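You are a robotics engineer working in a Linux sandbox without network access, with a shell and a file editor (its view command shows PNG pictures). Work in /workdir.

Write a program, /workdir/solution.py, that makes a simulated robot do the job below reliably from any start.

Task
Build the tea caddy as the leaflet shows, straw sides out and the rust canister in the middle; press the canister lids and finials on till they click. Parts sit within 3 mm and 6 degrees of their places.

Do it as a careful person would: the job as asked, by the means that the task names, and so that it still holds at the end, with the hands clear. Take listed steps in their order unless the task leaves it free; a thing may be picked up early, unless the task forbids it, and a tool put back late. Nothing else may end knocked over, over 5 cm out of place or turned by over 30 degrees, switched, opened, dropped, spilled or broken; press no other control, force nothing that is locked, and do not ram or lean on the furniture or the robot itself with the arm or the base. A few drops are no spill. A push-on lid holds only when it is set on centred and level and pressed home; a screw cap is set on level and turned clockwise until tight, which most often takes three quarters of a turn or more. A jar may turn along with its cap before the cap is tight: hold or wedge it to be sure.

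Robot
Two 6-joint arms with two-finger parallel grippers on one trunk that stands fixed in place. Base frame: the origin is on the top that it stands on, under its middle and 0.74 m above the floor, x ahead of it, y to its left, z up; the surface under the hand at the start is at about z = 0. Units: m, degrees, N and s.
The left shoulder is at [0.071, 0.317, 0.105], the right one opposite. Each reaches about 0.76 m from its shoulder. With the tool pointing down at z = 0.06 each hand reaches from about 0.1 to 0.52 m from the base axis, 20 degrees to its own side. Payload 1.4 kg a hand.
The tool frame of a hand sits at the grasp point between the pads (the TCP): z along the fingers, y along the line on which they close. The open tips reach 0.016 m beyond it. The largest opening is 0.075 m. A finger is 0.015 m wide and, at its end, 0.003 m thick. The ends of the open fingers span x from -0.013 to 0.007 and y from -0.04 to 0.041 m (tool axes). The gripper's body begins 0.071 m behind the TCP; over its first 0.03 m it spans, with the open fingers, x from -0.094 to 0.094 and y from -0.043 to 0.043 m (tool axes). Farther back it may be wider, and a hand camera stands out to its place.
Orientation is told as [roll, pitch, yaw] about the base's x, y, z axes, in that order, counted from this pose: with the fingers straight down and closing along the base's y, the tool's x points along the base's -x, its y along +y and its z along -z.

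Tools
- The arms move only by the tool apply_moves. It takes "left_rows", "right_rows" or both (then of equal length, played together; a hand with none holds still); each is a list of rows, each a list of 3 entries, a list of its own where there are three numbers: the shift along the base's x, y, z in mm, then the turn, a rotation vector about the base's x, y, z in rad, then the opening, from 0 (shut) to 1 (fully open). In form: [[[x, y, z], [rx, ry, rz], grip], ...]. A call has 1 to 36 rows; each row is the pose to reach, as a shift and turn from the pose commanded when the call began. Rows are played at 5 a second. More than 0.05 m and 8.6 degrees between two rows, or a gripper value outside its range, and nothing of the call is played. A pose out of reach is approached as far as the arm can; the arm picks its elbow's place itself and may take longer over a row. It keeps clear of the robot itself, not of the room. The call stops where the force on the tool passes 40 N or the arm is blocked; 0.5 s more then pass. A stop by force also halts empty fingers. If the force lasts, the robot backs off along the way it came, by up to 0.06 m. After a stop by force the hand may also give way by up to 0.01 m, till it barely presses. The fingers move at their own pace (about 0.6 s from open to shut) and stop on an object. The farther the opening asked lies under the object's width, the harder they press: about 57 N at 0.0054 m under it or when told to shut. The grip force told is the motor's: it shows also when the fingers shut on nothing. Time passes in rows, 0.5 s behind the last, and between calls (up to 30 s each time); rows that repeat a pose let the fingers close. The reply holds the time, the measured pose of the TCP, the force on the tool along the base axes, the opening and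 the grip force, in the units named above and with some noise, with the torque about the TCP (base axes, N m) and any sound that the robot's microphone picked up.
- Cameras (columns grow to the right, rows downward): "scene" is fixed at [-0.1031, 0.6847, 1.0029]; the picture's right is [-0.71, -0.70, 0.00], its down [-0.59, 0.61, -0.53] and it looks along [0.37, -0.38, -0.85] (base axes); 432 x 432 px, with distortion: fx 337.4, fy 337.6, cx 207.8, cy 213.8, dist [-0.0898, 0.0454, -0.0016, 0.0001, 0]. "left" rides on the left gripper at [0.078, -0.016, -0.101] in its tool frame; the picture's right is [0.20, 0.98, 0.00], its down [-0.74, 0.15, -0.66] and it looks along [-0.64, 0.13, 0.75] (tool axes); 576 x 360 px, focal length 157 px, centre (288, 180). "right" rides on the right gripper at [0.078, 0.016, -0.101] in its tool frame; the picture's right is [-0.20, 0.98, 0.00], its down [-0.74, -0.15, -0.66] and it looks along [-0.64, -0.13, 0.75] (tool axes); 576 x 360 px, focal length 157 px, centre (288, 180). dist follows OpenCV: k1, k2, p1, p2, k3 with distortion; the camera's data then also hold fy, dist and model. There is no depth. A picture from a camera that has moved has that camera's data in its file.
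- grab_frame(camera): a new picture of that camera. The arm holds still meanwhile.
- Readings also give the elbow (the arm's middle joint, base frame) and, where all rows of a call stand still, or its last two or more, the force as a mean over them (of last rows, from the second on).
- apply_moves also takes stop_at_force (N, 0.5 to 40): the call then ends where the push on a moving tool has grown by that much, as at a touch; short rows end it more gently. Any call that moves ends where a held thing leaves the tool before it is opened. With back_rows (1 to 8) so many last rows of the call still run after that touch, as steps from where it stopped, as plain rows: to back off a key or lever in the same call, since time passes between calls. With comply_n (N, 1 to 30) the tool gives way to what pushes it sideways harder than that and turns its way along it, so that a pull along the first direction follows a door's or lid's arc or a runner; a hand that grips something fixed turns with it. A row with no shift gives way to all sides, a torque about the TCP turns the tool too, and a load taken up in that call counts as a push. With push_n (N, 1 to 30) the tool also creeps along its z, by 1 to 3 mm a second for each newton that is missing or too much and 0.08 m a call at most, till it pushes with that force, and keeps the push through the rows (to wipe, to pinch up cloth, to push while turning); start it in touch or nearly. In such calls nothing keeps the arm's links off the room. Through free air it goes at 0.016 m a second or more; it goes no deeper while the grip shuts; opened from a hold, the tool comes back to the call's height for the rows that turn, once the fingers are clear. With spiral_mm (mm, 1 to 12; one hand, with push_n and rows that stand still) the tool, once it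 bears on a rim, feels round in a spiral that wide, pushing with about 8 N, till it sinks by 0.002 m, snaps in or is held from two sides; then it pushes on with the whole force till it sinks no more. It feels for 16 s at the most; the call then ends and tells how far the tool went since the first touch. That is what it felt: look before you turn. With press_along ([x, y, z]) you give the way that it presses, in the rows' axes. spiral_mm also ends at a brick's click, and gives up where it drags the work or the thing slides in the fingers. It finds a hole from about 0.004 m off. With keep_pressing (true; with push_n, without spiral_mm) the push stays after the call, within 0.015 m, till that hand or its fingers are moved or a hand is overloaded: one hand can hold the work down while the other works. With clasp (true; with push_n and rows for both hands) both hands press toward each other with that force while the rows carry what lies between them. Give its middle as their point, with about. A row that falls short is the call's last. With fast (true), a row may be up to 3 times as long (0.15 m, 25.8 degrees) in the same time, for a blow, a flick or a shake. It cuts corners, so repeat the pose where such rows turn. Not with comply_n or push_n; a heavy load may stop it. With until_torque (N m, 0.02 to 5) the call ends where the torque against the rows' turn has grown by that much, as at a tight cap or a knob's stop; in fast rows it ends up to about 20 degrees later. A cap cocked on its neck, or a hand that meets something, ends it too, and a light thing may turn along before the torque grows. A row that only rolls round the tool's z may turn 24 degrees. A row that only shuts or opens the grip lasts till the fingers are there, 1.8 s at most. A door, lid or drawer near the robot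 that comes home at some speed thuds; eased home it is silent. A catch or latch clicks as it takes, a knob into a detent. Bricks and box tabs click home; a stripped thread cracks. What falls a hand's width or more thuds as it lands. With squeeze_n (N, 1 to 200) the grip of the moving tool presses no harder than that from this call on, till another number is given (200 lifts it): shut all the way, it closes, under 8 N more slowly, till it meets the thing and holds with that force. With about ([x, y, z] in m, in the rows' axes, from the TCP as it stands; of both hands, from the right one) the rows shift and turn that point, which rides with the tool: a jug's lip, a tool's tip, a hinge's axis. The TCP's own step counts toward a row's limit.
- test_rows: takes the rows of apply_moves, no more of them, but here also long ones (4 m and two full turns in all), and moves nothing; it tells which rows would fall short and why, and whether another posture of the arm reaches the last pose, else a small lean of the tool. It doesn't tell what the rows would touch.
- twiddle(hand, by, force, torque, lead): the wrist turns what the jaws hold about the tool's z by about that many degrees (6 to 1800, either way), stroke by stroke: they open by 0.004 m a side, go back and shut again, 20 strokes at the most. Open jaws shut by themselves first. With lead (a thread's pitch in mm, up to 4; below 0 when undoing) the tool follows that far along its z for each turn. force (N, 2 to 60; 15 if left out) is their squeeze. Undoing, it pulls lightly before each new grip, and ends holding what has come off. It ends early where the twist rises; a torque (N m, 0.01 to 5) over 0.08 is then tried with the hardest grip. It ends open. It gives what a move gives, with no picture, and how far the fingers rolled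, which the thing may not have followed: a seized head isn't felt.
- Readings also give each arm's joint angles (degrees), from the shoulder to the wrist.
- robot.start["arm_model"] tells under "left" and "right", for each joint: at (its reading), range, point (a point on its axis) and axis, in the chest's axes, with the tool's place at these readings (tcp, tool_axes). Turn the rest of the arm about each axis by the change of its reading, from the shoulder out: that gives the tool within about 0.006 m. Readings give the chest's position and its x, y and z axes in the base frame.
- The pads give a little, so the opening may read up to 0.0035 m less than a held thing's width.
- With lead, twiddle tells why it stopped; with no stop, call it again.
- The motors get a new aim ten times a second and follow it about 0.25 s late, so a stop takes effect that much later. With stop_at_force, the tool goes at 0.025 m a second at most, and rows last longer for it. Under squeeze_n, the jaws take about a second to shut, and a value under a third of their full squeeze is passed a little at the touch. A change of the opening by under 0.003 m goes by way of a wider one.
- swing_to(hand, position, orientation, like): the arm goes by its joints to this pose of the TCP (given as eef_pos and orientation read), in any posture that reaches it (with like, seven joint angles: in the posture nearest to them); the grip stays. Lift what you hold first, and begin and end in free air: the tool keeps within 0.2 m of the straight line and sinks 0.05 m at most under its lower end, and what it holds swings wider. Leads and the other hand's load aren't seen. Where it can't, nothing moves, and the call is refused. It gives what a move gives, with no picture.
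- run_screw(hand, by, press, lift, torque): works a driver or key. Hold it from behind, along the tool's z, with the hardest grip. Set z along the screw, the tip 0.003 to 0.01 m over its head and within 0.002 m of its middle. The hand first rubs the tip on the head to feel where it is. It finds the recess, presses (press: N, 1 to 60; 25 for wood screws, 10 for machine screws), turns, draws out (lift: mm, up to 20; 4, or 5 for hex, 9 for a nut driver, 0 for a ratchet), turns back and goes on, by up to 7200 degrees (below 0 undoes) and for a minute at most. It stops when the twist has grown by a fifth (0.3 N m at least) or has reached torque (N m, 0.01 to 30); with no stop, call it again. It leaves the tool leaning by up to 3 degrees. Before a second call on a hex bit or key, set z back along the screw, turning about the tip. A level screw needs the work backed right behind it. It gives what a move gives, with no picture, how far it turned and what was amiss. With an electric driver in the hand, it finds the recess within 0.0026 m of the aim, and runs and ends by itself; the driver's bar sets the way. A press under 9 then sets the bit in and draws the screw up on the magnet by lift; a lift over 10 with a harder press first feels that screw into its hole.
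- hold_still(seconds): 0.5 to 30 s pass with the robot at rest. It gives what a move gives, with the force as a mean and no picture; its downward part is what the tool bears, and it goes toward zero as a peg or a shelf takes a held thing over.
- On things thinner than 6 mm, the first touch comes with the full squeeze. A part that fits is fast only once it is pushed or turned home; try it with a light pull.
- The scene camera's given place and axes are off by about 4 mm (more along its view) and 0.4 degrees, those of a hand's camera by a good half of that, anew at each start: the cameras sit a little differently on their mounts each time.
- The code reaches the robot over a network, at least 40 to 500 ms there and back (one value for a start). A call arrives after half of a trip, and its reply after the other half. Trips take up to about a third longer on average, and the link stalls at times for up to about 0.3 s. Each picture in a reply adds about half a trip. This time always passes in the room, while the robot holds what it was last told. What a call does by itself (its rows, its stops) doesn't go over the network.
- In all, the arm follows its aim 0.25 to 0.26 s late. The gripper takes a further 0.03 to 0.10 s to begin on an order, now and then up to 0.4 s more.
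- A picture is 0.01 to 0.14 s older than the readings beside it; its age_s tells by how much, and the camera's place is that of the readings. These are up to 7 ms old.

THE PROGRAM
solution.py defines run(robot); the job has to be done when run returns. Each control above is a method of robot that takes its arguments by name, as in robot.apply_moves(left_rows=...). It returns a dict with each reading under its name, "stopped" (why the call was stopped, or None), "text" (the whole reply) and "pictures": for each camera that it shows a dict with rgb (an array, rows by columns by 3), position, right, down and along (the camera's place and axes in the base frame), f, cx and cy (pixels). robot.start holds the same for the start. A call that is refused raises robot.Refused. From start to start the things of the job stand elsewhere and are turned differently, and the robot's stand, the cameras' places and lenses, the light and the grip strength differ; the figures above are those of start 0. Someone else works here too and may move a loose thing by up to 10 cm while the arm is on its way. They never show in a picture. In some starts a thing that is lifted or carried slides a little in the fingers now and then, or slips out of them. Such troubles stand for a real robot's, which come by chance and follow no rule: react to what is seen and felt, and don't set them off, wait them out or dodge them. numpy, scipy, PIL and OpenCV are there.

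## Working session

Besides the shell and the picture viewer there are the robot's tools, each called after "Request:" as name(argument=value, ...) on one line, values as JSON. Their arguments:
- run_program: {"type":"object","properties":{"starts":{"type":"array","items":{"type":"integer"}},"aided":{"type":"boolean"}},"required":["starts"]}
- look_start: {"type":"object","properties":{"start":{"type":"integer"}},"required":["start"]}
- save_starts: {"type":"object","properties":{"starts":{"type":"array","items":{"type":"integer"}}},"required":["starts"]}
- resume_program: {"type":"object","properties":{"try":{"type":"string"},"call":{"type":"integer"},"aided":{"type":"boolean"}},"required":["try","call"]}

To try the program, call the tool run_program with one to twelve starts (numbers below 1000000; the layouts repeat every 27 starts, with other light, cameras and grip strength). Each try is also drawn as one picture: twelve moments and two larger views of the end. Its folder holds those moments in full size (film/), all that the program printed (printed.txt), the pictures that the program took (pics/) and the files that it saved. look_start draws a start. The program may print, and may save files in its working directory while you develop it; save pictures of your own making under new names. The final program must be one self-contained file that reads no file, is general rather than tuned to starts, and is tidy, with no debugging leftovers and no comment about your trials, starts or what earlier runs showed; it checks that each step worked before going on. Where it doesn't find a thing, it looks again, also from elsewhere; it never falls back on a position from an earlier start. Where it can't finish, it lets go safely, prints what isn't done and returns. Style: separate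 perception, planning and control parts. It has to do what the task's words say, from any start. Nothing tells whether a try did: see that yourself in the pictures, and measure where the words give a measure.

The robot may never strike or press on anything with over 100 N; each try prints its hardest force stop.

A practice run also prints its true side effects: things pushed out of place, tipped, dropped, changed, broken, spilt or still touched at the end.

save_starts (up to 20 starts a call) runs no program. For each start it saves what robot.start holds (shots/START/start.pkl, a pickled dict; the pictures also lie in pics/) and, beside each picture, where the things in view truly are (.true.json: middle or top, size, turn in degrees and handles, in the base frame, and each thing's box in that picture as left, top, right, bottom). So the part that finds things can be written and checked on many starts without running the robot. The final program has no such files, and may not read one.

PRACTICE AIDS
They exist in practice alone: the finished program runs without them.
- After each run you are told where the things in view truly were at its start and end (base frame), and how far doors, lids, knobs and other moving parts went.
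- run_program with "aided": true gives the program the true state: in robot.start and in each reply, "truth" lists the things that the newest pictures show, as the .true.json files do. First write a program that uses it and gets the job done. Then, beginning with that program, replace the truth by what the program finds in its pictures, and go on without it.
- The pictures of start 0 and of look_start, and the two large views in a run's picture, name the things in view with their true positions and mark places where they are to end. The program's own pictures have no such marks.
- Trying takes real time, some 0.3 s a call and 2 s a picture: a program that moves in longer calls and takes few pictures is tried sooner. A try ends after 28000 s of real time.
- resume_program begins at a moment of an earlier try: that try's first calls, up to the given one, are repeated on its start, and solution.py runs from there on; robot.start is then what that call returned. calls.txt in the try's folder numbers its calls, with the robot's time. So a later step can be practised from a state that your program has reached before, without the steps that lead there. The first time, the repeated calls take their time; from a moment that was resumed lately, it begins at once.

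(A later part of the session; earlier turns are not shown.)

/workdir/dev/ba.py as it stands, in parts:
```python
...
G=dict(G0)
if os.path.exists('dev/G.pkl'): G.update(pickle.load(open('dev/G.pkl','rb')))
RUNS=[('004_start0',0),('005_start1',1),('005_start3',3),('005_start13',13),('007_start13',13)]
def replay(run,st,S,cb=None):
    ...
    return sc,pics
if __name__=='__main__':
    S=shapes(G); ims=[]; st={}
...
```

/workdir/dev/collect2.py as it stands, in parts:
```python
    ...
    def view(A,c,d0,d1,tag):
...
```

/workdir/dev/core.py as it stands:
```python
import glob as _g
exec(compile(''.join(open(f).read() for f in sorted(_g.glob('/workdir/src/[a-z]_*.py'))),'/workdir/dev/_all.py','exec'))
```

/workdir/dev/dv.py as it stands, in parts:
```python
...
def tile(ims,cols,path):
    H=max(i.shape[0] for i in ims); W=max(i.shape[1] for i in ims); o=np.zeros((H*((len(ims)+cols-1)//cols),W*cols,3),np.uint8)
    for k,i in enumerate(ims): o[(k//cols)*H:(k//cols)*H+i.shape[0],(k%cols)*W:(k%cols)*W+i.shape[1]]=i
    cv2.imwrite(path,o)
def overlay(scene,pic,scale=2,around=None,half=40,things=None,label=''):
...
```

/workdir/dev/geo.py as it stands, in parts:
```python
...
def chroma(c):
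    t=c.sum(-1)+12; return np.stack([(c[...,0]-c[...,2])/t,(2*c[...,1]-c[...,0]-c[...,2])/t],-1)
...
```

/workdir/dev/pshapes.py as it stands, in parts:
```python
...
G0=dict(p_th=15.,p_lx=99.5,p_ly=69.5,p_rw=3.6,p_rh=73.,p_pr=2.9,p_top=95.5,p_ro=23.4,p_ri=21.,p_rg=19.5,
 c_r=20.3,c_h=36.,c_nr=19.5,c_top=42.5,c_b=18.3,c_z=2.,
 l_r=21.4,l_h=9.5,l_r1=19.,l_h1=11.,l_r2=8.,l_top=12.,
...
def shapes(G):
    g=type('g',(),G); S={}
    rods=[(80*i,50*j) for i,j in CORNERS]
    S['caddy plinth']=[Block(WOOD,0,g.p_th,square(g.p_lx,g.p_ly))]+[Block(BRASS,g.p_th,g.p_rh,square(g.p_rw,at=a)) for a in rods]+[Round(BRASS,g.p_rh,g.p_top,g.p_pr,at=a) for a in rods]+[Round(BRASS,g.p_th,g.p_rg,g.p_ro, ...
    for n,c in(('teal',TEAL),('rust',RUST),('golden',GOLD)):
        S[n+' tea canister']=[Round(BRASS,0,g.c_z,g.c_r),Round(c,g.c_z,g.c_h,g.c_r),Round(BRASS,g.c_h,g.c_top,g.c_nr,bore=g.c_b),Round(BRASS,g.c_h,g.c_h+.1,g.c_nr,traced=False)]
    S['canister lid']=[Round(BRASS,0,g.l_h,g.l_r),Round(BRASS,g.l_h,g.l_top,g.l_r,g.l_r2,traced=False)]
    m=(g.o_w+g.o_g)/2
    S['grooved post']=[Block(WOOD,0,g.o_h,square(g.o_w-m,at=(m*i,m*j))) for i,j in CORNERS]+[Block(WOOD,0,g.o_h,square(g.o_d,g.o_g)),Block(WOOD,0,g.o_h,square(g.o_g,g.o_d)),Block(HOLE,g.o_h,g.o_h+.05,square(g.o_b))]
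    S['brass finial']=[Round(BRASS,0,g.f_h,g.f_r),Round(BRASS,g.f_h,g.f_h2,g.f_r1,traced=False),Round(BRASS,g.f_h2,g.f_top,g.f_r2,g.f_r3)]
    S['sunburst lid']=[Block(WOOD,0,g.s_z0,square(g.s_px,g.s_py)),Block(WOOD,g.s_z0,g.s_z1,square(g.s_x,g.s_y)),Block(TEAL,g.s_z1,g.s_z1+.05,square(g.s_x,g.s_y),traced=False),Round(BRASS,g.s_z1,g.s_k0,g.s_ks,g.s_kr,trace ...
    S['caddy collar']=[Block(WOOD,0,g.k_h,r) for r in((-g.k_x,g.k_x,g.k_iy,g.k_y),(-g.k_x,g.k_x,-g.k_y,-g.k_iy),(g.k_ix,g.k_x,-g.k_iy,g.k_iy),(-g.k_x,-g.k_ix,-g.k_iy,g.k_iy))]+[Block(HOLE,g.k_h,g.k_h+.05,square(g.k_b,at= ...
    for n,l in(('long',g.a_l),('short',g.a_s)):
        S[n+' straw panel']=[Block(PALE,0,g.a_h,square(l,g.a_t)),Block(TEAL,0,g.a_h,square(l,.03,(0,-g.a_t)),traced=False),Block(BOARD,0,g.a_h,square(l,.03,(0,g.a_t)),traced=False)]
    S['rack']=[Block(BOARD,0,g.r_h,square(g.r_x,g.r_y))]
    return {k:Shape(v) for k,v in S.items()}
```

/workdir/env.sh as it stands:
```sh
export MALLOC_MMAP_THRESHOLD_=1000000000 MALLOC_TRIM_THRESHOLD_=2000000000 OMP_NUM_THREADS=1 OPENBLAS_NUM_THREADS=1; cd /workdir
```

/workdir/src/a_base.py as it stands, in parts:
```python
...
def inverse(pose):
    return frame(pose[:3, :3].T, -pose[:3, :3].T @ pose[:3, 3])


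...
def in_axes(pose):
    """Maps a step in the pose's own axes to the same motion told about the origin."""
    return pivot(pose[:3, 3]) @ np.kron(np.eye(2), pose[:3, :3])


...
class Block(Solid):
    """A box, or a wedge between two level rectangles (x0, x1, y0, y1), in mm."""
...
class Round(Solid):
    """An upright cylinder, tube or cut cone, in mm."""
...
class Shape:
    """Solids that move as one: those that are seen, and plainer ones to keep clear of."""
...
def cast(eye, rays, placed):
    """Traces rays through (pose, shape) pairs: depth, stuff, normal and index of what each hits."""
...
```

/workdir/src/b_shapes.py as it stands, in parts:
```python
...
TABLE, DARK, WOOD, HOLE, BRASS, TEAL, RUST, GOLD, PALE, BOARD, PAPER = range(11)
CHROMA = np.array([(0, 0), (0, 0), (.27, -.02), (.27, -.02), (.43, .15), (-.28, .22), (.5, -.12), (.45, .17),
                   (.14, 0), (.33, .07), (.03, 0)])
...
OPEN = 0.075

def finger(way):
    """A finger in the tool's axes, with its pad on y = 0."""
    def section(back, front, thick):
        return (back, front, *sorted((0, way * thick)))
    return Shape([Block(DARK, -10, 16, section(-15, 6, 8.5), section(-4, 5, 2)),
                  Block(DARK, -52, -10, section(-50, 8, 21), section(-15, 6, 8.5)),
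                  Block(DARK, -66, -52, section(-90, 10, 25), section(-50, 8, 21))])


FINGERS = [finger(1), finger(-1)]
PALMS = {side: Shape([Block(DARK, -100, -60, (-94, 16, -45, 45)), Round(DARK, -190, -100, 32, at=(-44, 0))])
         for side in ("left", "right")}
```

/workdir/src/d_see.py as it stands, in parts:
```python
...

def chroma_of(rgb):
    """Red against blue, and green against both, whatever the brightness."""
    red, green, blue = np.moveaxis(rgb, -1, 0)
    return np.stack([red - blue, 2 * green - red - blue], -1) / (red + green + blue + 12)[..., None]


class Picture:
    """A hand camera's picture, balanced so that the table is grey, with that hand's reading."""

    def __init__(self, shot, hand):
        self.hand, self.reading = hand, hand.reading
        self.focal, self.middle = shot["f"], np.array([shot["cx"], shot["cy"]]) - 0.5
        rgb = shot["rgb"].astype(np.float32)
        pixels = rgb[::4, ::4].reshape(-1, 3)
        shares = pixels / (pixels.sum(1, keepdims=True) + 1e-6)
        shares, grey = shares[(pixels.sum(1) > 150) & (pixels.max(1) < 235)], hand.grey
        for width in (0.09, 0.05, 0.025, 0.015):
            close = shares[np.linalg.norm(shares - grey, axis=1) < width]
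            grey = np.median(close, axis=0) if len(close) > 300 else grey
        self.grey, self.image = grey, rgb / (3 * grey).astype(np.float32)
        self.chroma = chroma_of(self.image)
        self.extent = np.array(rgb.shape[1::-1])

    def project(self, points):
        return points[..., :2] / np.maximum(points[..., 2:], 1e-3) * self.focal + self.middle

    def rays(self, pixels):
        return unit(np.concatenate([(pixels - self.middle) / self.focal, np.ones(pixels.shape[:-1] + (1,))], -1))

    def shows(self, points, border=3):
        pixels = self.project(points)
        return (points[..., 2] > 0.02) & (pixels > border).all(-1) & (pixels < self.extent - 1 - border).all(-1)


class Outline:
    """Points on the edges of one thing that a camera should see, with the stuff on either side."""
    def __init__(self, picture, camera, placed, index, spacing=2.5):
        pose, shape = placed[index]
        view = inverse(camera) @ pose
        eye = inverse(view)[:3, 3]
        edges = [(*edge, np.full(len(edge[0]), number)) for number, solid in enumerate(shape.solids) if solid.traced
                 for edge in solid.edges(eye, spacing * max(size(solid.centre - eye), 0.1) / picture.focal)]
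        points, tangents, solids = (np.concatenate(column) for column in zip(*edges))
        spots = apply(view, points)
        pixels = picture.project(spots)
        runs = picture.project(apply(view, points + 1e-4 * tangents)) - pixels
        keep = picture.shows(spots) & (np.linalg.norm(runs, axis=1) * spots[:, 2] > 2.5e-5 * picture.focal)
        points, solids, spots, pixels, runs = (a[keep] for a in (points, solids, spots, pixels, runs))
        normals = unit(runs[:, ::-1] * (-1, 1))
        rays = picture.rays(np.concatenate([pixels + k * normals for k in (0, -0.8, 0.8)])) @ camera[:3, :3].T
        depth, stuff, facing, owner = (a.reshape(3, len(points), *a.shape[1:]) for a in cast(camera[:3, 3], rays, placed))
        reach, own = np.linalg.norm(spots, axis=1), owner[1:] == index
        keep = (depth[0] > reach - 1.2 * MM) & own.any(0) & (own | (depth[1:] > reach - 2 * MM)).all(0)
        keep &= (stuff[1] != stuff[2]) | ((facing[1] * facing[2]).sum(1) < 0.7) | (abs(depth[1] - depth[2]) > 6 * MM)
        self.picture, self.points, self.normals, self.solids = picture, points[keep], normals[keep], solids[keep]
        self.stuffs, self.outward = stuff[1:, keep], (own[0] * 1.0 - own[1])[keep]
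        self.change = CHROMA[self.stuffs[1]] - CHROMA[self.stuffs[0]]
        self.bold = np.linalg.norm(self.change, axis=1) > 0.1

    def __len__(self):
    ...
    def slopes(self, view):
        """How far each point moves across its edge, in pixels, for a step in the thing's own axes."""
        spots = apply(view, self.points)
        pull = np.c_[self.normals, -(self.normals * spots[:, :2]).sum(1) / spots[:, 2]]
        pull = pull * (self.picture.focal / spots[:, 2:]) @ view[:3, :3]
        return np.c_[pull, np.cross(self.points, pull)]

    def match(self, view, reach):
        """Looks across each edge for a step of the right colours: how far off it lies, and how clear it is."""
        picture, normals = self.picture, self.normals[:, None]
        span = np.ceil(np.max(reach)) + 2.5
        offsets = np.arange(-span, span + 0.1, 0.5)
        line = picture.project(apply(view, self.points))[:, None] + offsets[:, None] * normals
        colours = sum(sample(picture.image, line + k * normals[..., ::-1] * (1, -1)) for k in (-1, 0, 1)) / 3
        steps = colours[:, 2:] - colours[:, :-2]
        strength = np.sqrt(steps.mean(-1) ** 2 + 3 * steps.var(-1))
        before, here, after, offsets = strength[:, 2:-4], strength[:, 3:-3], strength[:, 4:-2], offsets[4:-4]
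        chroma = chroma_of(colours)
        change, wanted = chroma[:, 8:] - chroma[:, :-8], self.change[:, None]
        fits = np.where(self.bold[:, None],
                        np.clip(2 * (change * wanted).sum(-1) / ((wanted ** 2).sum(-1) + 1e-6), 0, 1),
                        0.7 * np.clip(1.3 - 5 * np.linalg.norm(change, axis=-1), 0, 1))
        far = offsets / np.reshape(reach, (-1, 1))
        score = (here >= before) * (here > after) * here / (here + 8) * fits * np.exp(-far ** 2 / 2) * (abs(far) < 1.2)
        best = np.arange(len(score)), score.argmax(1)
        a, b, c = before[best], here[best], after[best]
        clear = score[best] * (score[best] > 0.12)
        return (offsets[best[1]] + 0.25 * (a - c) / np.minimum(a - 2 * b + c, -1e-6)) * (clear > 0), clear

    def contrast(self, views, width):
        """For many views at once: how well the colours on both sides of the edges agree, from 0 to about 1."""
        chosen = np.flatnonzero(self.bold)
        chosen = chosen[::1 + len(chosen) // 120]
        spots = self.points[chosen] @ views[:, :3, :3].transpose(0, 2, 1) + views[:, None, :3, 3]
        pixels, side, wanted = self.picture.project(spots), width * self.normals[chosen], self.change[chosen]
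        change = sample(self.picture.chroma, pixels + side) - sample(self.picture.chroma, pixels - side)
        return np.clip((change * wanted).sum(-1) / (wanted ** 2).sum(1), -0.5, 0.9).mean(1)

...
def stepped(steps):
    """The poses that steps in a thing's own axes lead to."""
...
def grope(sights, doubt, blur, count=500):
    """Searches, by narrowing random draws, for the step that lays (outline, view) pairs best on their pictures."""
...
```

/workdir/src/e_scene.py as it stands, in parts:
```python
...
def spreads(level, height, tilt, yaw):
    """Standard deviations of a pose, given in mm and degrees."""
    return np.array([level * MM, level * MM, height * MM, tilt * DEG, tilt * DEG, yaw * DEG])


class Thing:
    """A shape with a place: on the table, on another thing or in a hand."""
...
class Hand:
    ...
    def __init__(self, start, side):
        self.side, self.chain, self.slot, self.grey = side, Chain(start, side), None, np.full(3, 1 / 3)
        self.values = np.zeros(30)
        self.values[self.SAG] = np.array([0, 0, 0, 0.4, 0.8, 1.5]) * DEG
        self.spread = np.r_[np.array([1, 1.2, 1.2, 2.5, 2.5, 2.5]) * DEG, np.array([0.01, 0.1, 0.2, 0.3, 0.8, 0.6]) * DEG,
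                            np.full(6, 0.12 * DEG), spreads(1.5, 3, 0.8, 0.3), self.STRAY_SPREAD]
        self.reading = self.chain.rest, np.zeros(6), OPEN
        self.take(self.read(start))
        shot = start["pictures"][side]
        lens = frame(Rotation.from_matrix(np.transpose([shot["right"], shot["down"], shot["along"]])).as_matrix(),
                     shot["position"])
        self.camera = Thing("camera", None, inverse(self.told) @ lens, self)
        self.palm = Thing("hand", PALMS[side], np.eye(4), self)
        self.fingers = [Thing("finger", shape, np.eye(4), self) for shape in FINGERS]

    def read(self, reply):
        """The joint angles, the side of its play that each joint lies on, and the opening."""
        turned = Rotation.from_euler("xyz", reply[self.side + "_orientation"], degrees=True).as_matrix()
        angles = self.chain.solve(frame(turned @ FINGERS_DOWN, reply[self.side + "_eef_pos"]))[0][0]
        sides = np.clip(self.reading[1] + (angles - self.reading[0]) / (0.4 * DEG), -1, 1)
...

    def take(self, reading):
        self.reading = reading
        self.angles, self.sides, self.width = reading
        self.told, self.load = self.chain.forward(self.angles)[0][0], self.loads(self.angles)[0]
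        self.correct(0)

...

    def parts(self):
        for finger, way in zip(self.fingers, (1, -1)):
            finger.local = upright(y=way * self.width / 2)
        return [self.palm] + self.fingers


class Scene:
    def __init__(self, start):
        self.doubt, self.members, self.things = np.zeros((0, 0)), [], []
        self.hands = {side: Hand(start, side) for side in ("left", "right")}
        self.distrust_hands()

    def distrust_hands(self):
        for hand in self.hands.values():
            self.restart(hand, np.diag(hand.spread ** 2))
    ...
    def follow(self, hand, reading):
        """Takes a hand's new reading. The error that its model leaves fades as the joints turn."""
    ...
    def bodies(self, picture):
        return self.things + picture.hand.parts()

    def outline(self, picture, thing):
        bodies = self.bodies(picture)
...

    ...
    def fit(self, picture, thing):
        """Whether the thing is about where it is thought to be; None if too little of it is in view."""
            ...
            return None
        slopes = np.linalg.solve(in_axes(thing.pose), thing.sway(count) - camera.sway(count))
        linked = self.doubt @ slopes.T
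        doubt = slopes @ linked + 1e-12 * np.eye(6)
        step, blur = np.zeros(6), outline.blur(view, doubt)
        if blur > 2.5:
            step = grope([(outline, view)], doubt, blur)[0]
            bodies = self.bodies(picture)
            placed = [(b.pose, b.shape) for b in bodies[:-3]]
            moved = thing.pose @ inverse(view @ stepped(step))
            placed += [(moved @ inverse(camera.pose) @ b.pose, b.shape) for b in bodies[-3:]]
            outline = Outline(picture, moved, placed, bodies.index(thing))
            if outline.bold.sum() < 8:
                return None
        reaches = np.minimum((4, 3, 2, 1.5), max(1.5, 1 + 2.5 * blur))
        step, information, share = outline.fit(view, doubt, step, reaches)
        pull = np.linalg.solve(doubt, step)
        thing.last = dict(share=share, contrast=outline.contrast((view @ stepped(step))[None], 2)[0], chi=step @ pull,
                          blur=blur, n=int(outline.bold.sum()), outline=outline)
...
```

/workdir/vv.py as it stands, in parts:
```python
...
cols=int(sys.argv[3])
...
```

View /workdir/v/a.png

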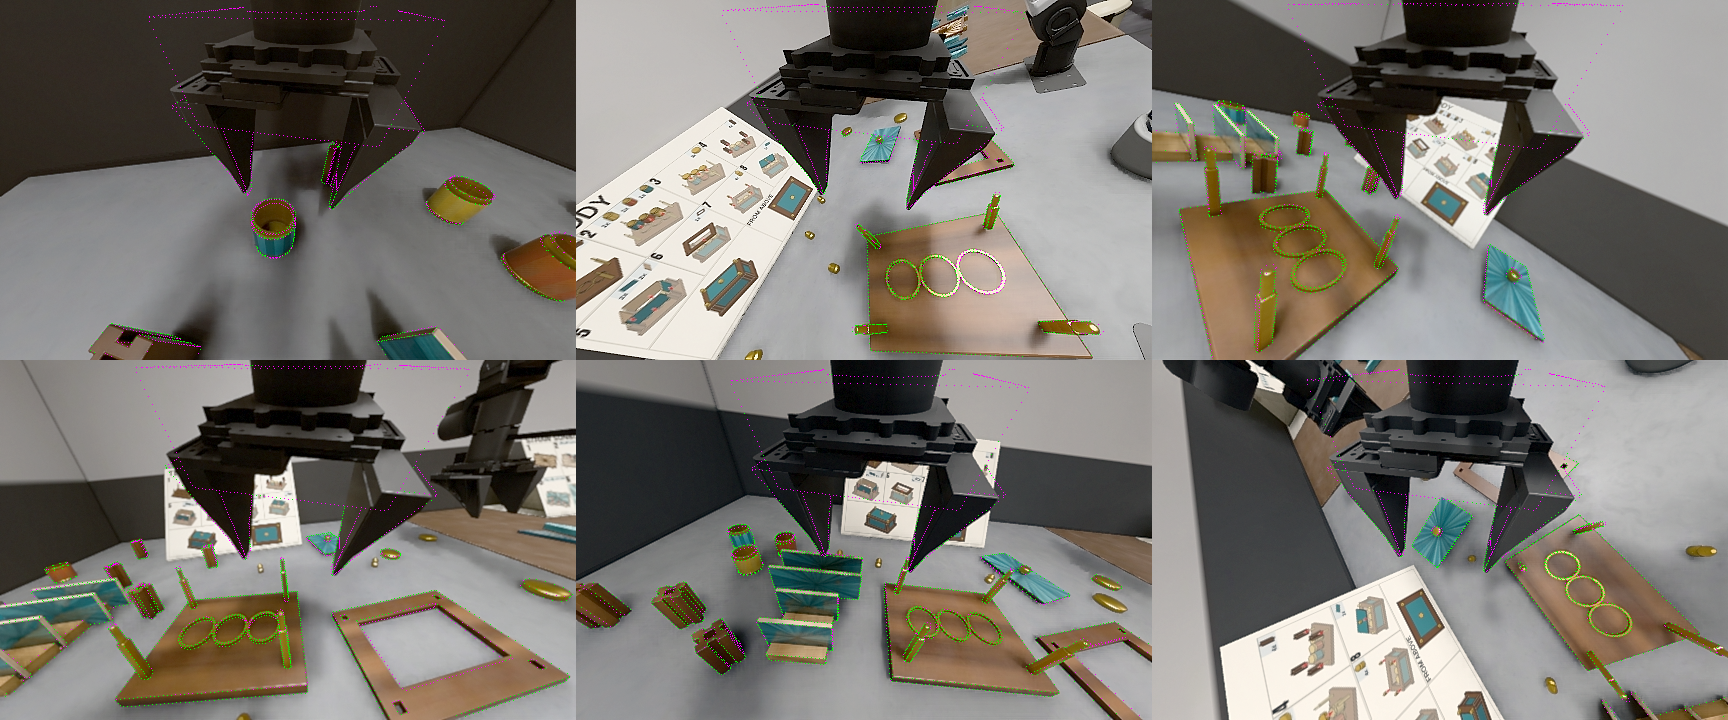

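```bash
. /workdir/env.sh; python3 - <<'E'
s=open('src/e_scene.py').read()
s=s.replace("np.array([0, 0, 0, 0.4, 0.8, 1.5]) * DEG","np.array([0, 0.04, 0.06, 0.27, 0.55, 0.3]) * DEG\n        self.values[self.PLAY] = np.array([-0.1, 0, 0, 0, -0.02, -0.04]) * DEG")
s=s.replace("np.array([0.01, 0.1, 0.2, 0.3, 0.8, 0.6])","np.array([0.01, 0.03, 0.06, 0.15, 0.3, 0.4])").replace("np.full(6, 0.12 * DEG), spreads(1.5, 3, 0.8, 0.3)","np.full(6, 0.05 * DEG), spreads(4, 3, 0.8, 0.3)")
open('src/e_scene.py','w').write(s)
E
cat > dev/ba2.py <<'E'
from ba import *
PRE={'p':'plinth','c':'tea can','l':'canister lid','o':'post','f':'finial','s':'sunburst','k':'collar','a':'panel','r':'rack'}
def remap(a,b,P):
    if isinstance(a,Block):
        lo,hi,l2,h2=a.corners.min(0),a.corners.max(0),b.corners.min(0),b.corners.max(0); return l2+(P-lo)/(hi-lo)*(h2-l2)
    t=(P[:,2]-a.z[0])/(a.z[1]-a.z[0]); u=(P-a.foot)[:,:2]; r=np.linalg.norm(u,axis=1); u=u/r[:,None]
    return b.foot+np.c_[u*np.where(abs(r-a.bore)<1e-7,b.bore,b.r[0]+t*(b.r[1]-b.r[0]))[:,None],b.z[0]+t*(b.z[1]-b.z[0])]
def solve(G,replays,reach):
    keys=list(G); S=shapes(G); S2={k:shapes({**G,k:G[k]+.01}) for k in keys}; n=len(keys)
    H=np.zeros((n+1,n+1)); b=np.zeros(n+1); col={}
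    def cb(sc,p):
        lens=inverse(p.hand.camera.pose)
        for t in sc.things:
            if t.seen is None or t.last['share']<.5 or t.name not in S: continue
            o=sc.outline(p,t); v=lens@t.pose
            if len(o)<12: continue
            off,cl=o.match(v,reach); J=o.slopes(v); D=np.zeros((len(o),n+1)); D[:,n]=o.outward
            for i,k in enumerate(keys):
                if PRE[k[0]] not in t.name: continue
                P=o.points.copy()
                for j in np.unique(o.solids): m=o.solids==j; P[m]=remap(S[t.name].solids[j],S2[k][t.name].solids[j],P[m])
                D[:,i]=(J[:,:3]*(P-o.points)).sum(1)/.01
            w=cl/(1+(off/(.35*reach))**2)/.16/(1+len(o)/200); J=np.c_[J,o.outward]
            pr=np.r_[spreads(.4,.2,.15,.3),.08]**-2.
            Q=np.linalg.solve(J.T@(J*w[:,None])+np.diag(pr),(J*w[:,None]).T); D2=D-J@(Q@D)
            H[:]+=(D2*w[:,None]).T@D; b[:]+=(D2*w[:,None]).T@off
    replays(S,cb)
    x=np.linalg.solve(H+np.eye(n+1)*.5,b); sd=np.sqrt(np.diag(np.linalg.inv(H+np.eye(n+1)*.5)))
    for k,v in zip(keys,x): G[k]=round(float(G[k]+np.clip(1.4*v,-3,3)),2)
    print('swell',x[-1].round(3),' '.join(f'{k}={G[k]}' for k,s in zip(keys,sd) if s<1),flush=True)
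if __name__=='__main__':
    for reach in (3,3,2,2,1.5,1.5):
        solve(G,lambda S,cb:[replay(r,s,S,cb) for r,s in RUNS],reach); pickle.dump(G,open('dev/G.pkl','wb'))
E
time python3 dev/ba2.py
```

```text
swell 0.018 p_th=15.66 p_lx=99.43 p_ly=69.61 p_rw=3.62 p_rh=73.51 p_pr=2.82 p_top=93.94 p_ro=23.4 p_ri=21.05 p_rg=20.05 c_r=20.01 c_h=35.96 c_nr=18.68 c_top=42.27 c_b=17.54 c_z=2.48 l_r=20.78 l_h=9.33 o_w=11.62 o_g=3.29 o_d=8.17 o_h=59.42 o_b=4.38 f_r=7.1 f_h=11.45 f_r2=6.55 f_h2=16.74 f_r3=2.12 f_top=21.56 s_x=70.45 s_y=43.81 s_z0=4.0 s_z1=10.56 s_px=68.0 s_py=39.8 s_kr=9.13 s_k0=16.66 s_k1=28.05 k_x=93.51 k_y=63.86 k_h=9.09 k_ix=68.68 k_iy=39.01 k_b=3.89 a_l=70.73 a_s=40.7 a_t=2.23 a_h=58.78 r_x=34.91 r_y=77.44 r_h=16.67
swell 0.046 p_th=15.97 p_lx=99.38 p_ly=69.58 p_rw=3.61 p_rh=73.92 p_pr=2.84 p_top=92.71 p_ro=23.4 p_ri=21.05 p_rg=20.41 c_r=20.01 c_h=35.75 c_nr=18.16 c_top=42.25 c_b=17.31 c_z=3.23 l_r=20.7 l_h=9.35 o_w=11.62 o_g=3.2 o_d=8.21 o_h=59.09 o_b=4.35 f_r=6.95 f_h=11.45 f_r2=6.48 f_h2=16.39 f_r3=2.05 f_top=21.15 s_x=70.34 s_y=43.74 s_z0=3.94 s_z1=10.74 s_px=68.01 s_py=39.89 s_kr=9.47 s_k0=17.83 s_k1=28.5 k_x=93.59 k_y=63.86 k_h=9.14 k_ix=68.43 k_iy=38.4 k_b=3.85 a_l=70.51 a_s=40.5 a_t=2.26 a_h=58.64 r_x=34.89 r_y=76.93 r_h=16.36
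swell 0.032 p_th=16.06 p_lx=99.36 p_ly=69.6 p_rw=3.62 p_rh=74.09 p_pr=2.9 p_top=92.29 p_ro=23.41 p_ri=21.02 p_rg=20.55 c_r=20.09 c_h=35.47 c_nr=17.9 c_top=42.31 c_b=17.45 c_z=3.65 l_r=20.77 l_h=9.32 o_w=11.64 o_g=3.22 o_d=8.24 o_h=59.0 o_b=4.31 f_r=7.06 f_h=11.8 f_r2=6.59 f_h2=16.34 f_r3=1.85 f_top=21.24 s_x=70.28 s_y=43.71 s_z0=4.21 s_z1=10.99 s_px=67.56 s_py=39.82 s_kr=9.53 s_k0=18.29 s_k1=28.44 k_x=93.65 k_y=63.86 k_h=8.98 k_ix=68.32 k_iy=38.3 k_b=3.88 a_l=70.36 a_s=40.42 a_t=2.27 a_h=58.53 r_x=34.92 r_y=76.6 r_h=16.24
swell 0.03 p_th=16.11 p_lx=99.36 p_ly=69.6 p_rw=3.62 p_rh=74.16 p_pr=2.91 p_top=92.02 p_ro=23.41 p_ri=21.03 p_rg=20.61 c_r=20.12 c_h=35.25 c_nr=17.78 c_top=42.34 c_b=17.56 c_z=3.93 l_r=20.78 l_h=9.3 o_w=11.64 o_g=3.22 o_d=8.25 o_h=58.95 o_b=4.28 f_r=7.05 f_h=12.06 f_r2=6.49 f_h2=16.49 f_r3=1.62 f_top=21.19 s_x=70.23 s_y=43.69 s_z0=4.31 s_z1=11.16 s_px=67.31 s_py=39.78 s_kr=9.54 s_k0=18.53 s_k1=28.62 k_x=93.67 k_y=63.84 k_h=8.91 k_ix=68.29 k_iy=38.27 k_b=3.9 a_l=70.26 a_s=40.39 a_t=2.26 a_h=58.44 r_x=34.91 r_y=76.32 r_h=16.21
swell 0.022 p_th=16.12 p_lx=99.36 p_ly=69.61 p_rw=3.62 p_rh=74.18 p_pr=2.91 p_top=91.88 p_ro=23.42 p_ri=21.01 p_rg=20.64 c_r=20.13 c_h=35.16 c_nr=17.71 c_top=42.35 c_b=17.6 c_z=4.1 l_r=20.82 l_h=9.27 o_w=11.65 o_g=3.23 o_d=8.26 o_h=58.94 o_b=4.28 f_r=7.07 f_h=12.36 f_r2=6.53 f_h2=16.51 f_r3=1.4 f_top=21.18 s_x=70.2 s_y=43.68 s_z0=4.37 s_z1=11.32 s_px=67.09 s_py=39.84 s_kr=9.55 s_k0=18.72 s_k1=28.7 k_x=93.72 k_y=63.85 k_h=8.84 k_ix=68.23 k_iy=38.25 k_b=3.91 a_l=70.2 a_s=40.38 a_t=2.27 a_h=58.37 r_x=34.91 r_y=76.17 r_h=16.21
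swell 0.022 p_th=16.13 p_lx=99.36 p_ly=69.61 p_rw=3.62 p_rh=74.2 p_pr=2.92 p_top=91.76 p_ro=23.42 p_ri=21.01 p_rg=20.65 c_r=20.16 c_h=35.1 c_nr=17.68 c_top=42.34 c_b=17.62 c_z=4.34 l_r=20.84 l_h=9.25 o_w=11.65 o_g=3.24 o_d=8.25 o_h=58.93 o_b=4.27 f_r=7.03 f_h=12.53 f_r2=6.55 f_h2=16.5 f_r3=1.14 f_top=21.13 s_x=70.18 s_y=43.67 s_z0=4.36 s_z1=11.43 s_px=66.94 s_py=39.78 s_kr=9.56 s_k0=18.85 s_k1=28.8 k_x=93.74 k_y=63.86 k_h=8.8 k_ix=68.21 k_iy=38.24 k_b=3.91 a_l=70.16 a_s=40.37 a_t=2.27 a_h=58.31 r_x=34.91 r_y=76.07 r_h=16.2
real	4m55.160s
user	4m51.276s
sys	0m3.836s
```

```bash
. /workdir/env.sh; python3 - <<'E'
import pickle
G=pickle.load(open('dev/G.pkl','rb'))
G.update(c_nr=19.3,c_nr1=18.3,c_b=17.5,c_z=3.,f_h=11.8,f_r3=1.9,f_top=21.8,p_top=93.,p_th=16.)
pickle.dump(G,open('dev/G.pkl','wb'))
s=open('dev/pshapes.py').read()
s=s.replace("c_nr=19.5,","c_nr=19.5,c_nr1=18.3,").replace("g.c_top,g.c_nr,bore","g.c_top,g.c_nr,g.c_nr1,bore")
open('dev/pshapes.py','w').write(s)
E
cat > dev/cs.py <<'E'
from ba import *
S=shapes(G); N='TABLE DARK WOOD HOLE BRASS TEAL RUST GOLD PALE BOARD PAPER'.split()
for run,s in RUNS:
    col={}
    def cb(sc,p):
        px=np.stack(np.meshgrid(np.arange(0,576,2.),np.arange(0,360,2.)),-1); C=p.hand.camera.pose; B=sc.bodies(p); r=p.rays(px).reshape(-1,3)@C[:3,:3].T
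        d,st,n,ow=cast(C[:3,3],r,[(b.pose,b.shape) for b in B]); g=C[:3,3]-r*(C[2,3]/r[:,2:])
        ok=np.array([bool(b.seen) for b in B]+[True])[ow]&((ow>=0)|((r[:,2]<0)&(abs(g[:,0]-.33)<.18)&(abs(g[:,1]-.25)<.4)))
        st=st.reshape(180,288); im=p.image[::2,::2]; L=np.log(im.mean(-1)+8); f=np.dstack([p.chroma[::2,::2,:2],L]); m0=(st==0)&ok.reshape(st.shape)
        if m0.sum()<100: return
        f[...,2]-=np.median(L[m0])
        for k in range(10):
            m=cv2.erode((st==k).astype(np.uint8),np.ones((2,2) if k in(PALE,HOLE) else (3,3)))>0; m&=ok.reshape(m.shape); col.setdefault(k,[]).append(f[m][::1+m.sum()//300])
    replay(run,s,S,cb); print(run)
    for k,v in col.items():
        v=np.vstack(v)
        if len(v): print('  ',N[k].ljust(6),'sat',np.percentile(np.hypot(v[:,0],v[:,1]),[10,50,90]),'hue',np.percentile(np.degrees(np.arctan2(v[:,1],v[:,0])),[10,50,90]).round(),'lum',np.percentile(v[:,2],[10,50,90]),np.median(v,0))
E
python3 dev/cs.py
```

```text
004_start0
   TABLE  sat [0.   0.01 0.02] hue [-153.   -9.  114.] lum [-0.42  0.    0.14] [-0. -0.  0.]
   WOOD   sat [0.14 0.28 0.5 ] hue [-15.  -7.  -2.] lum [-1.65 -0.56 -0.13] [ 0.28 -0.03 -0.56]
   HOLE   sat [0.09 0.51 0.66] hue [-45. -25.  -6.] lum [-2.42 -2.06 -1.09] [ 0.43 -0.21 -2.06]
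   BRASS  sat [0.4  0.55 0.58] hue [ 8. 24. 27.] lum [-1.21 -0.82 -0.24] [ 0.5   0.19 -0.82]
   TEAL   sat [0.17 0.27 0.46] hue [ 42. 141. 145.] lum [-1.06 -0.51 -0.07] [-0.21  0.17 -0.51]
   RUST   sat [0.44 0.53 0.59] hue [-18. -14. -10.] lum [-1.08 -0.68 -0.41] [ 0.51 -0.13 -0.68]
   GOLD   sat [0.4  0.45 0.51] hue [25. 26. 27.] lum [-0.56 -0.3  -0.07] [ 0.4  0.2 -0.3]
   PALE   sat [0.1  0.12 0.19] hue [-1.  1.  6.] lum [-0.47  0.28  0.51] [0.12 0.   0.28]
   BOARD  sat [0.24 0.39 0.52] hue [ 5. 10. 13.] lum [-1.47 -0.84 -0.06] [ 0.39  0.06 -0.84]
005_start1
   TABLE  sat [0.   0.01 0.02] hue [-166.  -96.  153.] lum [-0.37  0.    0.14] [-0. -0.  0.]
   WOOD   sat [0.07 0.14 0.35] hue [-18. -12.  -4.] lum [-0.95 -0.23  0.1 ] [ 0.14 -0.03 -0.23]
   HOLE   sat [0.25 0.57 0.77] hue [-45. -29.  -7.] lum [-2.77 -2.22 -1.14] [ 0.48 -0.26 -2.22]
   BRASS  sat [0.42 0.55 0.59] hue [ 5. 16. 26.] lum [-1.18 -0.88 -0.59] [ 0.53  0.13 -0.88]
   TEAL   sat [0.21 0.28 0.41] hue [138. 143. 146.] lum [-1.06 -0.3  -0.02] [-0.22  0.17 -0.3 ]
   RUST   sat [0.38 0.42 0.45] hue [-23. -21. -18.] lum [-1.28 -1.16 -0.95] [ 0.39 -0.15 -1.16]
   PALE   sat [0.08 0.11 0.12] hue [-2. -0.  4.] lum [-0.15  0.02  0.1 ] [ 0.11 -0.    0.02]
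   BOARD  sat [0.24 0.41 0.53] hue [ 5. 11. 19.] lum [-1.82 -1.27 -0.64] [ 0.39  0.08 -1.27]
005_start3
   TABLE  sat [0.   0.01 0.02] hue [-171. -106.  167.] lum [-0.4   0.01  0.16] [-0.01 -0.    0.01]
   WOOD   sat [0.13 0.25 0.42] hue [-14.  -7.   1.] lum [-1.06 -0.44 -0.14] [ 0.24 -0.03 -0.44]
   HOLE   sat [0.24 0.55 0.67] hue [-41. -14.  -3.] lum [-2.37 -1.85 -0.91] [ 0.52 -0.1  -1.85]
   BRASS  sat [0.34 0.54 0.58] hue [ 9. 23. 28.] lum [-1.09 -0.79 -0.31] [ 0.49  0.17 -0.79]
   TEAL   sat [0.12 0.27 0.45] hue [ 37. 138. 145.] lum [-1.22 -0.74 -0.26] [-0.2   0.17 -0.74]
   RUST   sat [0.45 0.52 0.55] hue [-18. -14. -11.] lum [-0.93 -0.79 -0.7 ] [ 0.5  -0.13 -0.79]
   PALE   sat [0.08 0.11 0.16] hue [-3.  2.  9.] lum [-0.49 -0.05  0.37] [ 0.11  0.   -0.05]
   BOARD  sat [0.23 0.3  0.44] hue [ 8. 11. 15.] lum [-1.03 -0.5  -0.14] [ 0.3   0.06 -0.5 ]
005_start13
   TABLE  sat [0.   0.01 0.02] hue [-170.  -57.  170.] lum [-0.41  0.01  0.16] [-0.01 -0.    0.01]
   WOOD   sat [0.13 0.23 0.36] hue [-17. -11.  -5.] lum [-0.91 -0.43 -0.15] [ 0.23 -0.04 -0.43]
   HOLE   sat [0.09 0.48 0.64] hue [-45. -22.  -9.] lum [-2.54 -1.72 -0.63] [ 0.41 -0.12 -1.72]
   BRASS  sat [0.41 0.54 0.58] hue [ 7. 20. 27.] lum [-1.23 -0.84 -0.43] [ 0.5   0.16 -0.84]
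   TEAL   sat [0.18 0.34 0.5 ] hue [ 91. 141. 146.] lum [-1.4  -0.92 -0.15] [-0.26  0.2  -0.92]
   RUST   sat [0.44 0.52 0.59] hue [-22. -18. -14.] lum [-1.12 -0.88 -0.7 ] [ 0.49 -0.15 -0.88]
   GOLD   sat [0.36 0.42 0.47] hue [23. 24. 26.] lum [-0.72 -0.44 -0.26] [ 0.38  0.17 -0.44]
   PALE   sat [0.09 0.11 0.15] hue [-4. -1.  4.] lum [-0.43  0.12  0.38] [ 0.11 -0.    0.12]
   BOARD  sat [0.21 0.31 0.47] hue [ 5.  9. 14.] lum [-1.36 -0.62 -0.14] [ 0.3   0.05 -0.62]
007_start13
   TABLE  sat [0.   0.01 0.03] hue [-170.  -80.  165.] lum [-0.47  0.01  0.21] [-0.   -0.    0.01]
   WOOD   sat [0.14 0.23 0.48] hue [-19. -12.  -7.] lum [-1.69 -0.44 -0.07] [ 0.22 -0.04 -0.44]
   HOLE   sat [0.01 0.29 0.57] hue [-50. -26.  39.] lum [-2.61 -1.94 -0.7 ] [ 0.22 -0.12 -1.94]
   BRASS  sat [0.32 0.53 0.58] hue [10. 24. 30.] lum [-1.16 -0.69 -0.01] [ 0.47  0.2  -0.69]
   TEAL   sat [0.19 0.31 0.45] hue [ 99. 141. 145.] lum [-1.19 -0.52 -0.08] [-0.24  0.19 -0.52]
   RUST   sat [0.44 0.53 0.62] hue [-22. -18. -14.] lum [-1.17 -0.85 -0.7 ] [ 0.5  -0.16 -0.85]
   GOLD   sat [0.36 0.42 0.5 ] hue [22. 24. 25.] lum [-0.6  -0.39 -0.27] [ 0.39  0.17 -0.39]
   PALE   sat [0.09 0.11 0.14] hue [-5. -2.  2.] lum [-0.17  0.34  0.64] [ 0.11 -0.    0.34]
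   BOARD  sat [0.21 0.3  0.48] hue [ 3.  7. 12.] lum [-1.4  -0.57  0.03] [ 0.29  0.04 -0.57]
```

```bash
. /workdir/env.sh; python3 - <<'E'
s=open('src/b_shapes.py').read()
a=s.index('CHROMA = '); b=s.index('CORNERS')
s=s[:a]+'''TINTS = np.array([(0, 0, 0), (0, 0, -.25), (.48, -.08, -.08), (.58, -.2, -.36), (.63, .24, -.13), (-.43, .34, -.1),
                  (.65, -.19, -.15), (.57, .26, -.07), (.31, 0, .04), (.56, .1, -.12), (.08, .02, .14)])
'''+s[b:]
open('src/b_shapes.py','w').write(s)
s=open('src/d_see.py').read()
a=s.index('def chroma_of'); b=s.index('class Picture')
s=s[:a]+'''def tint_of(rgb):
    """Red against blue and green against both, whatever the brightness; and the brightness, weighed less."""
    red, green, blue = np.moveaxis(rgb, -1, 0)
    warm, leafy, total = red - blue, 2 * green - red - blue, red + green + blue + 12
    scale = np.hypot(warm, leafy) + 0.25 * total
    return np.stack([warm / scale, leafy / scale, 0.2 * np.log(total)], -1)


'''+s[b:]
s=s.replace("self.chroma = chroma_of(self.image)","self.tint = tint_of(self.image)").replace("CHROMA[","TINTS[").replace("self.picture.chroma","self.picture.tint")
s=s.replace("chroma = chroma_of(colours)","tints = tint_of(colours)").replace("chroma[:, 8:] - chroma[:, :-8]","tints[:, 8:] - tints[:, :-8]")
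s=s.replace("1.3 - 5 * np.linalg.norm(change, axis=-1)","1.3 - 3 * np.linalg.norm(change[..., :2], axis=-1)").replace("axis=1) > 0.1\n","axis=1) > 0.2\n")
open('src/d_see.py','w').write(s)
E
cat > dev/fg.py <<'E'
from ba import *
S=shapes(G); ims=[]
def cb(sc,p):
    if p.hand.width<.06 or len(ims)==0 and np.random.rand()<0: ims.append(overlay(sc,p,4,things=p.hand.parts())[0:880,600:1750] if p.hand.side=='left' else 0)
sc,pics=replay('007_start13',13,S)
F=[p for p in pics if p.hand.side=='left'][-8:-4]; ims=[]
for p in F[:1]+F[2:3]:
    sc.follow(p.hand,p.reading); ims.append(overlay(sc,p,4,things=p.hand.parts())[0:880,660:1720])
tile(ims,2,'v/a.png')
E
python3 dev/fg.py
```

```text
(no output)
```

View /workdir/v/a.png

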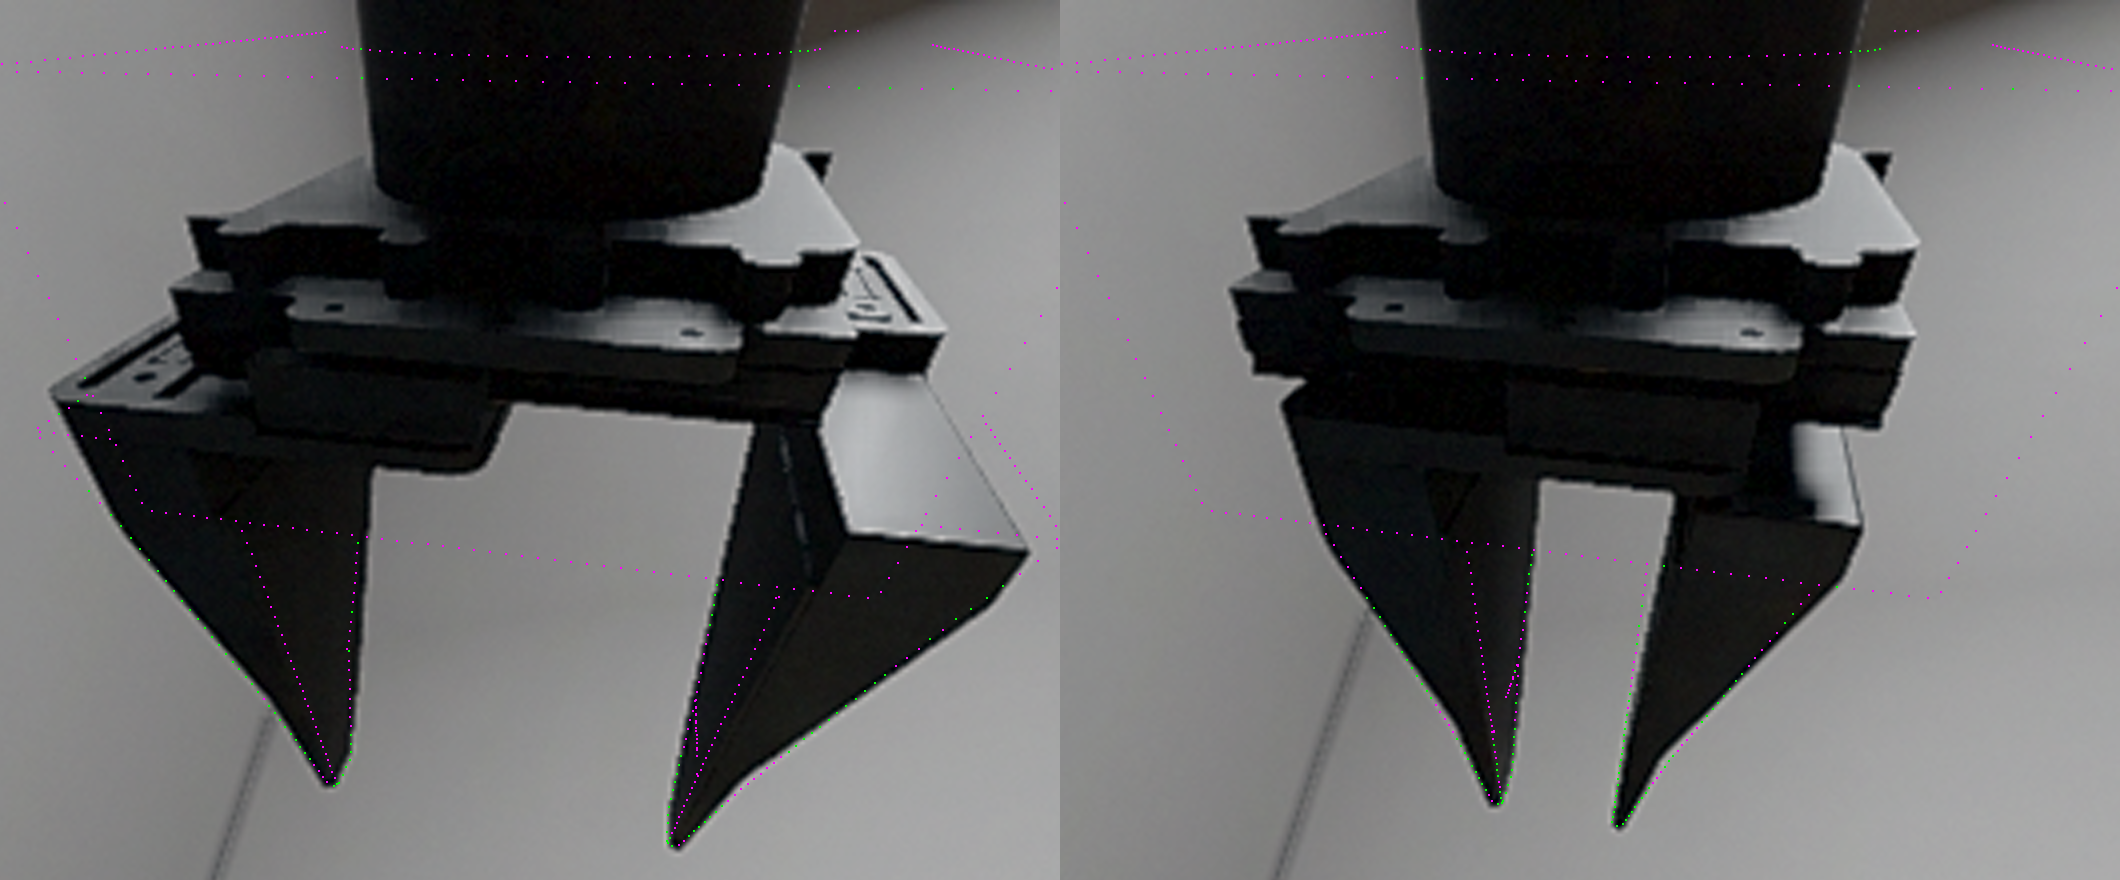

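```bash
. /workdir/env.sh; python3 - <<'E'
s=open('src/b_shapes.py').read()
a=s.index('def finger(way)')
s=s[:a]+'''# A finger's cross-sections in the tool's axes: z, back x, front x, thickness.
FINGER = [(-62, -85, 8, 24), (-50, -48, 8, 21), (-10, -15, 6, 8.5), (8, -9, 5, 3.5), (16, -4, 4, 2)]


def gripper(width, sections=FINGER):
    """A gripper opened to this width (mm), as its own camera sees it."""
    fingers = [Block(DARK, a[0], b[0], *((s[1], s[2], *sorted((way * width / 2, way * (width / 2 + s[3])))) for s in (a, b)),
                     traced=a[0] > -55) for a, b in zip(sections, sections[1:]) for way in (1, -1)]
    return Shape(fingers + [Block(DARK, -92, -62, (-90, 0, -45, 45), traced=False),
                            Block(DARK, -80, -62, (-90, 6, -width / 2 - 26, width / 2 + 26), traced=False),
                            Round(DARK, -200, -90, 32, at=(-44, 0), traced=False)])
'''
open('src/b_shapes.py','w').write(s)
s=open('src/e_scene.py').read()
s=s.replace('''        self.palm = Thing("hand", PALMS[side], np.eye(4), self)
        self.fingers = [Thing("finger", shape, np.eye(4), self) for shape in FINGERS]
''','')
s=s.replace('''        self.reading = self.chain.rest, np.zeros(6), OPEN
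''','''        self.reading, self.gripper = (self.chain.rest, np.zeros(6), OPEN), Thing("gripper", None, np.eye(4), self)
''')
s=s.replace('''        self.angles, self.sides, self.width = reading
''','''        self.angles, self.sides, self.width = reading
        self.gripper.shape = gripper(self.width / MM)
''')
a=s.index("    def parts(self):"); b=s.index("class Scene")
s=s[:a].rstrip()+"\n\n\n"+s[b:]
s=s.replace("self.things + picture.hand.parts()","self.things + [picture.hand.gripper]").replace("bodies[:-3]","bodies[:-1]").replace("bodies[-3:]","bodies[-1:]")
open('src/e_scene.py','w').write(s)
E
cat > dev/fg.py <<'E'
from ba import *
S=shapes(G); obs=[]
for run,s in RUNS:
    sc,pics=replay(run,s,S)
    for p in pics[::4]+[p for p in pics if p.reading[2]<.07]:
        c=p.hand.camera
        obs.append([p,p.reading[2],c.local,sc.doubt[c.slot,c.slot]*8+np.diag(spreads(.1,.1,.02,.02)**2),np.zeros(6)])
for s in range(30):
    st=pickle.load(open(f'shots/{s}/start.pkl','rb')); sc=Scene(st)
    for side,h in sc.hands.items():
        obs.append([Picture(st['pictures'][side],h),h.width,h.camera.local,np.diag(spreads(2,2,.3,.3)**2),np.zeros(6)])
F=np.array(FINGER,float); free=[(i,j) for i in range(1,5) for j in range(4) if (i,j) not in((4,0),)]
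for it in range(8):
    H=np.eye(len(free))*2; b=2*np.array([FINGER[i][j]-F[i,j] for i,j in free])*.3; sh=[]
    for ob in obs:
        p,w,C,D,step=ob; shape=gripper(w/MM,F); view=inverse(C); Ad=in_axes(C); doubt=Ad@D@Ad.T
        o=Outline(p,inverse(view@stepped(step)),[(np.eye(4),shape)],0)
        if it==0: step=grope([(o,view)],doubt,4)[0]
        step,info,share=o.fit(view,doubt,step,(2,1.5)); ob[4]=step; sh.append(share)
        if share<.5: continue
        v=view@stepped(step); off,cl=o.match(v,2); J=o.slopes(v); Dm=np.zeros((len(o),len(free))); ww=cl/(1+(off/.7)**2)/.16/(1+len(o)/40)
        for k,(i,j) in enumerate(free):
            F2=F.copy(); F2[i,j]+=.01; s2=gripper(w/MM,F2); dP=np.zeros((len(o),3))
            for n in np.unique(o.solids):
                m=o.solids==n; c=shape.solids[n].corners; best=np.full(m.sum(),9.); d=np.zeros((m.sum(),3)); dc=s2.solids[n].corners-c
                if abs(dc).max()==0: continue
                for a_,b_,_,_ in Block.EDGES:
                    e=c[b_]-c[a_]; t=((o.points[m]-c[a_])@e/(e@e)).clip(0,1); r=np.linalg.norm(o.points[m]-c[a_]-t[:,None]*e,axis=1); u=r<best; best[u]=r[u]; d[u]=(dc[a_]+t[:,None]*(dc[b_]-dc[a_]))[u]
                dP[m]=d
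            Dm[:,k]=(J[:,:3]*dP).sum(1)/.01
        Q=np.linalg.solve(J.T@(J*ww[:,None])+np.linalg.inv(doubt),(J*ww[:,None]).T); D2=Dm-J@(Q@Dm)
        H+=(D2*ww[:,None]).T@Dm; b+=(D2*ww[:,None]).T@(off+J@step)
    x=np.linalg.solve(H,b)
    for (i,j),v in zip(free,x): F[i,j]+=v
    print(np.median(sh).round(2),F[1:].round(1).tolist())
print('mean step of starts',np.mean([ob[4] for ob in obs[-60::2]],0)*1000,np.mean([ob[4] for ob in obs[-59::2]],0)*1000,np.std([ob[4] for ob in obs[-60:]],0)*1000)
print('steps of runs',np.array([ob[4][:3] for ob in obs[:-60:5]]).T*1000)
E
python3 dev/fg.py; python3 vv.py v/a.png 0.75 5 shots/{1,2,4,6,7,9,10,12,18,21}/pics/000_scene.png
```

```text
0.61 [[-49.6, -48.2, 7.8, 21.3], [-6.4, -18.3, 6.9, 5.0], [9.9, -9.3, 5.2, 3.8], [16.0, -3.7, 4.2, 2.6]]
0.82 [[-49.8, -49.2, 8.3, 20.8], [-5.2, -20.1, 6.7, 4.7], [10.9, -8.7, 5.7, 3.9], [16.0, -3.2, 4.8, 2.6]]
0.92 [[-50.1, -50.0, 8.8, 20.4], [-4.6, -20.5, 6.8, 4.6], [11.8, -7.9, 6.2, 3.6], [16.0, -2.7, 5.2, 2.4]]
0.92 [[-50.2, -50.5, 9.2, 20.1], [-4.4, -20.5, 6.8, 4.6], [12.6, -7.3, 6.3, 3.5], [16.0, -2.5, 5.5, 2.1]]
0.91 [[-50.2, -50.8, 9.5, 19.8], [-4.1, -20.3, 6.7, 4.5], [13.5, -6.6, 6.4, 3.3], [16.0, -2.2, 5.6, 1.7]]
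0.92 [[-50.1, -50.7, 9.7, 19.4], [-3.9, -20.2, 6.7, 4.5], [14.3, -6.0, 6.5, 3.1], [16.0, -2.0, 5.6, 1.0]]
0.92 [[-50.0, -50.7, 10.0, 19.1], [-3.8, -20.2, 6.7, 4.5], [14.8, -5.5, 6.4, 3.0], [16.0, -1.8, 5.6, 1.2]]
0.92 [[-50.2, -50.7, 10.3, 18.9], [-3.7, -20.1, 6.7, 4.4], [15.1, -5.3, 6.4, 3.0], [16.0, -1.7, 5.3, 1.4]]
mean step of starts [-0.04 -0.27 -0.78 -3.26 -0.16  2.25] [-0.28  0.12  0.38  3.22  0.06 -2.88] [2.15 1.48 1.98 3.76 1.14 2.98]
steps of runs [[ 0.67 -0.78 -0.22  0.32  0.24  0.18  0.06  0.06 -0.08 -0.15]
 [ 0.51  0.72  0.19 -0.36 -0.36  0.09  0.1   0.26  0.07 -0.02]
 [-3.22 -0.85  0.09 -1.28 -1.5  -0.53 -0.62 -0.03 -0.35 -0.26]]
```

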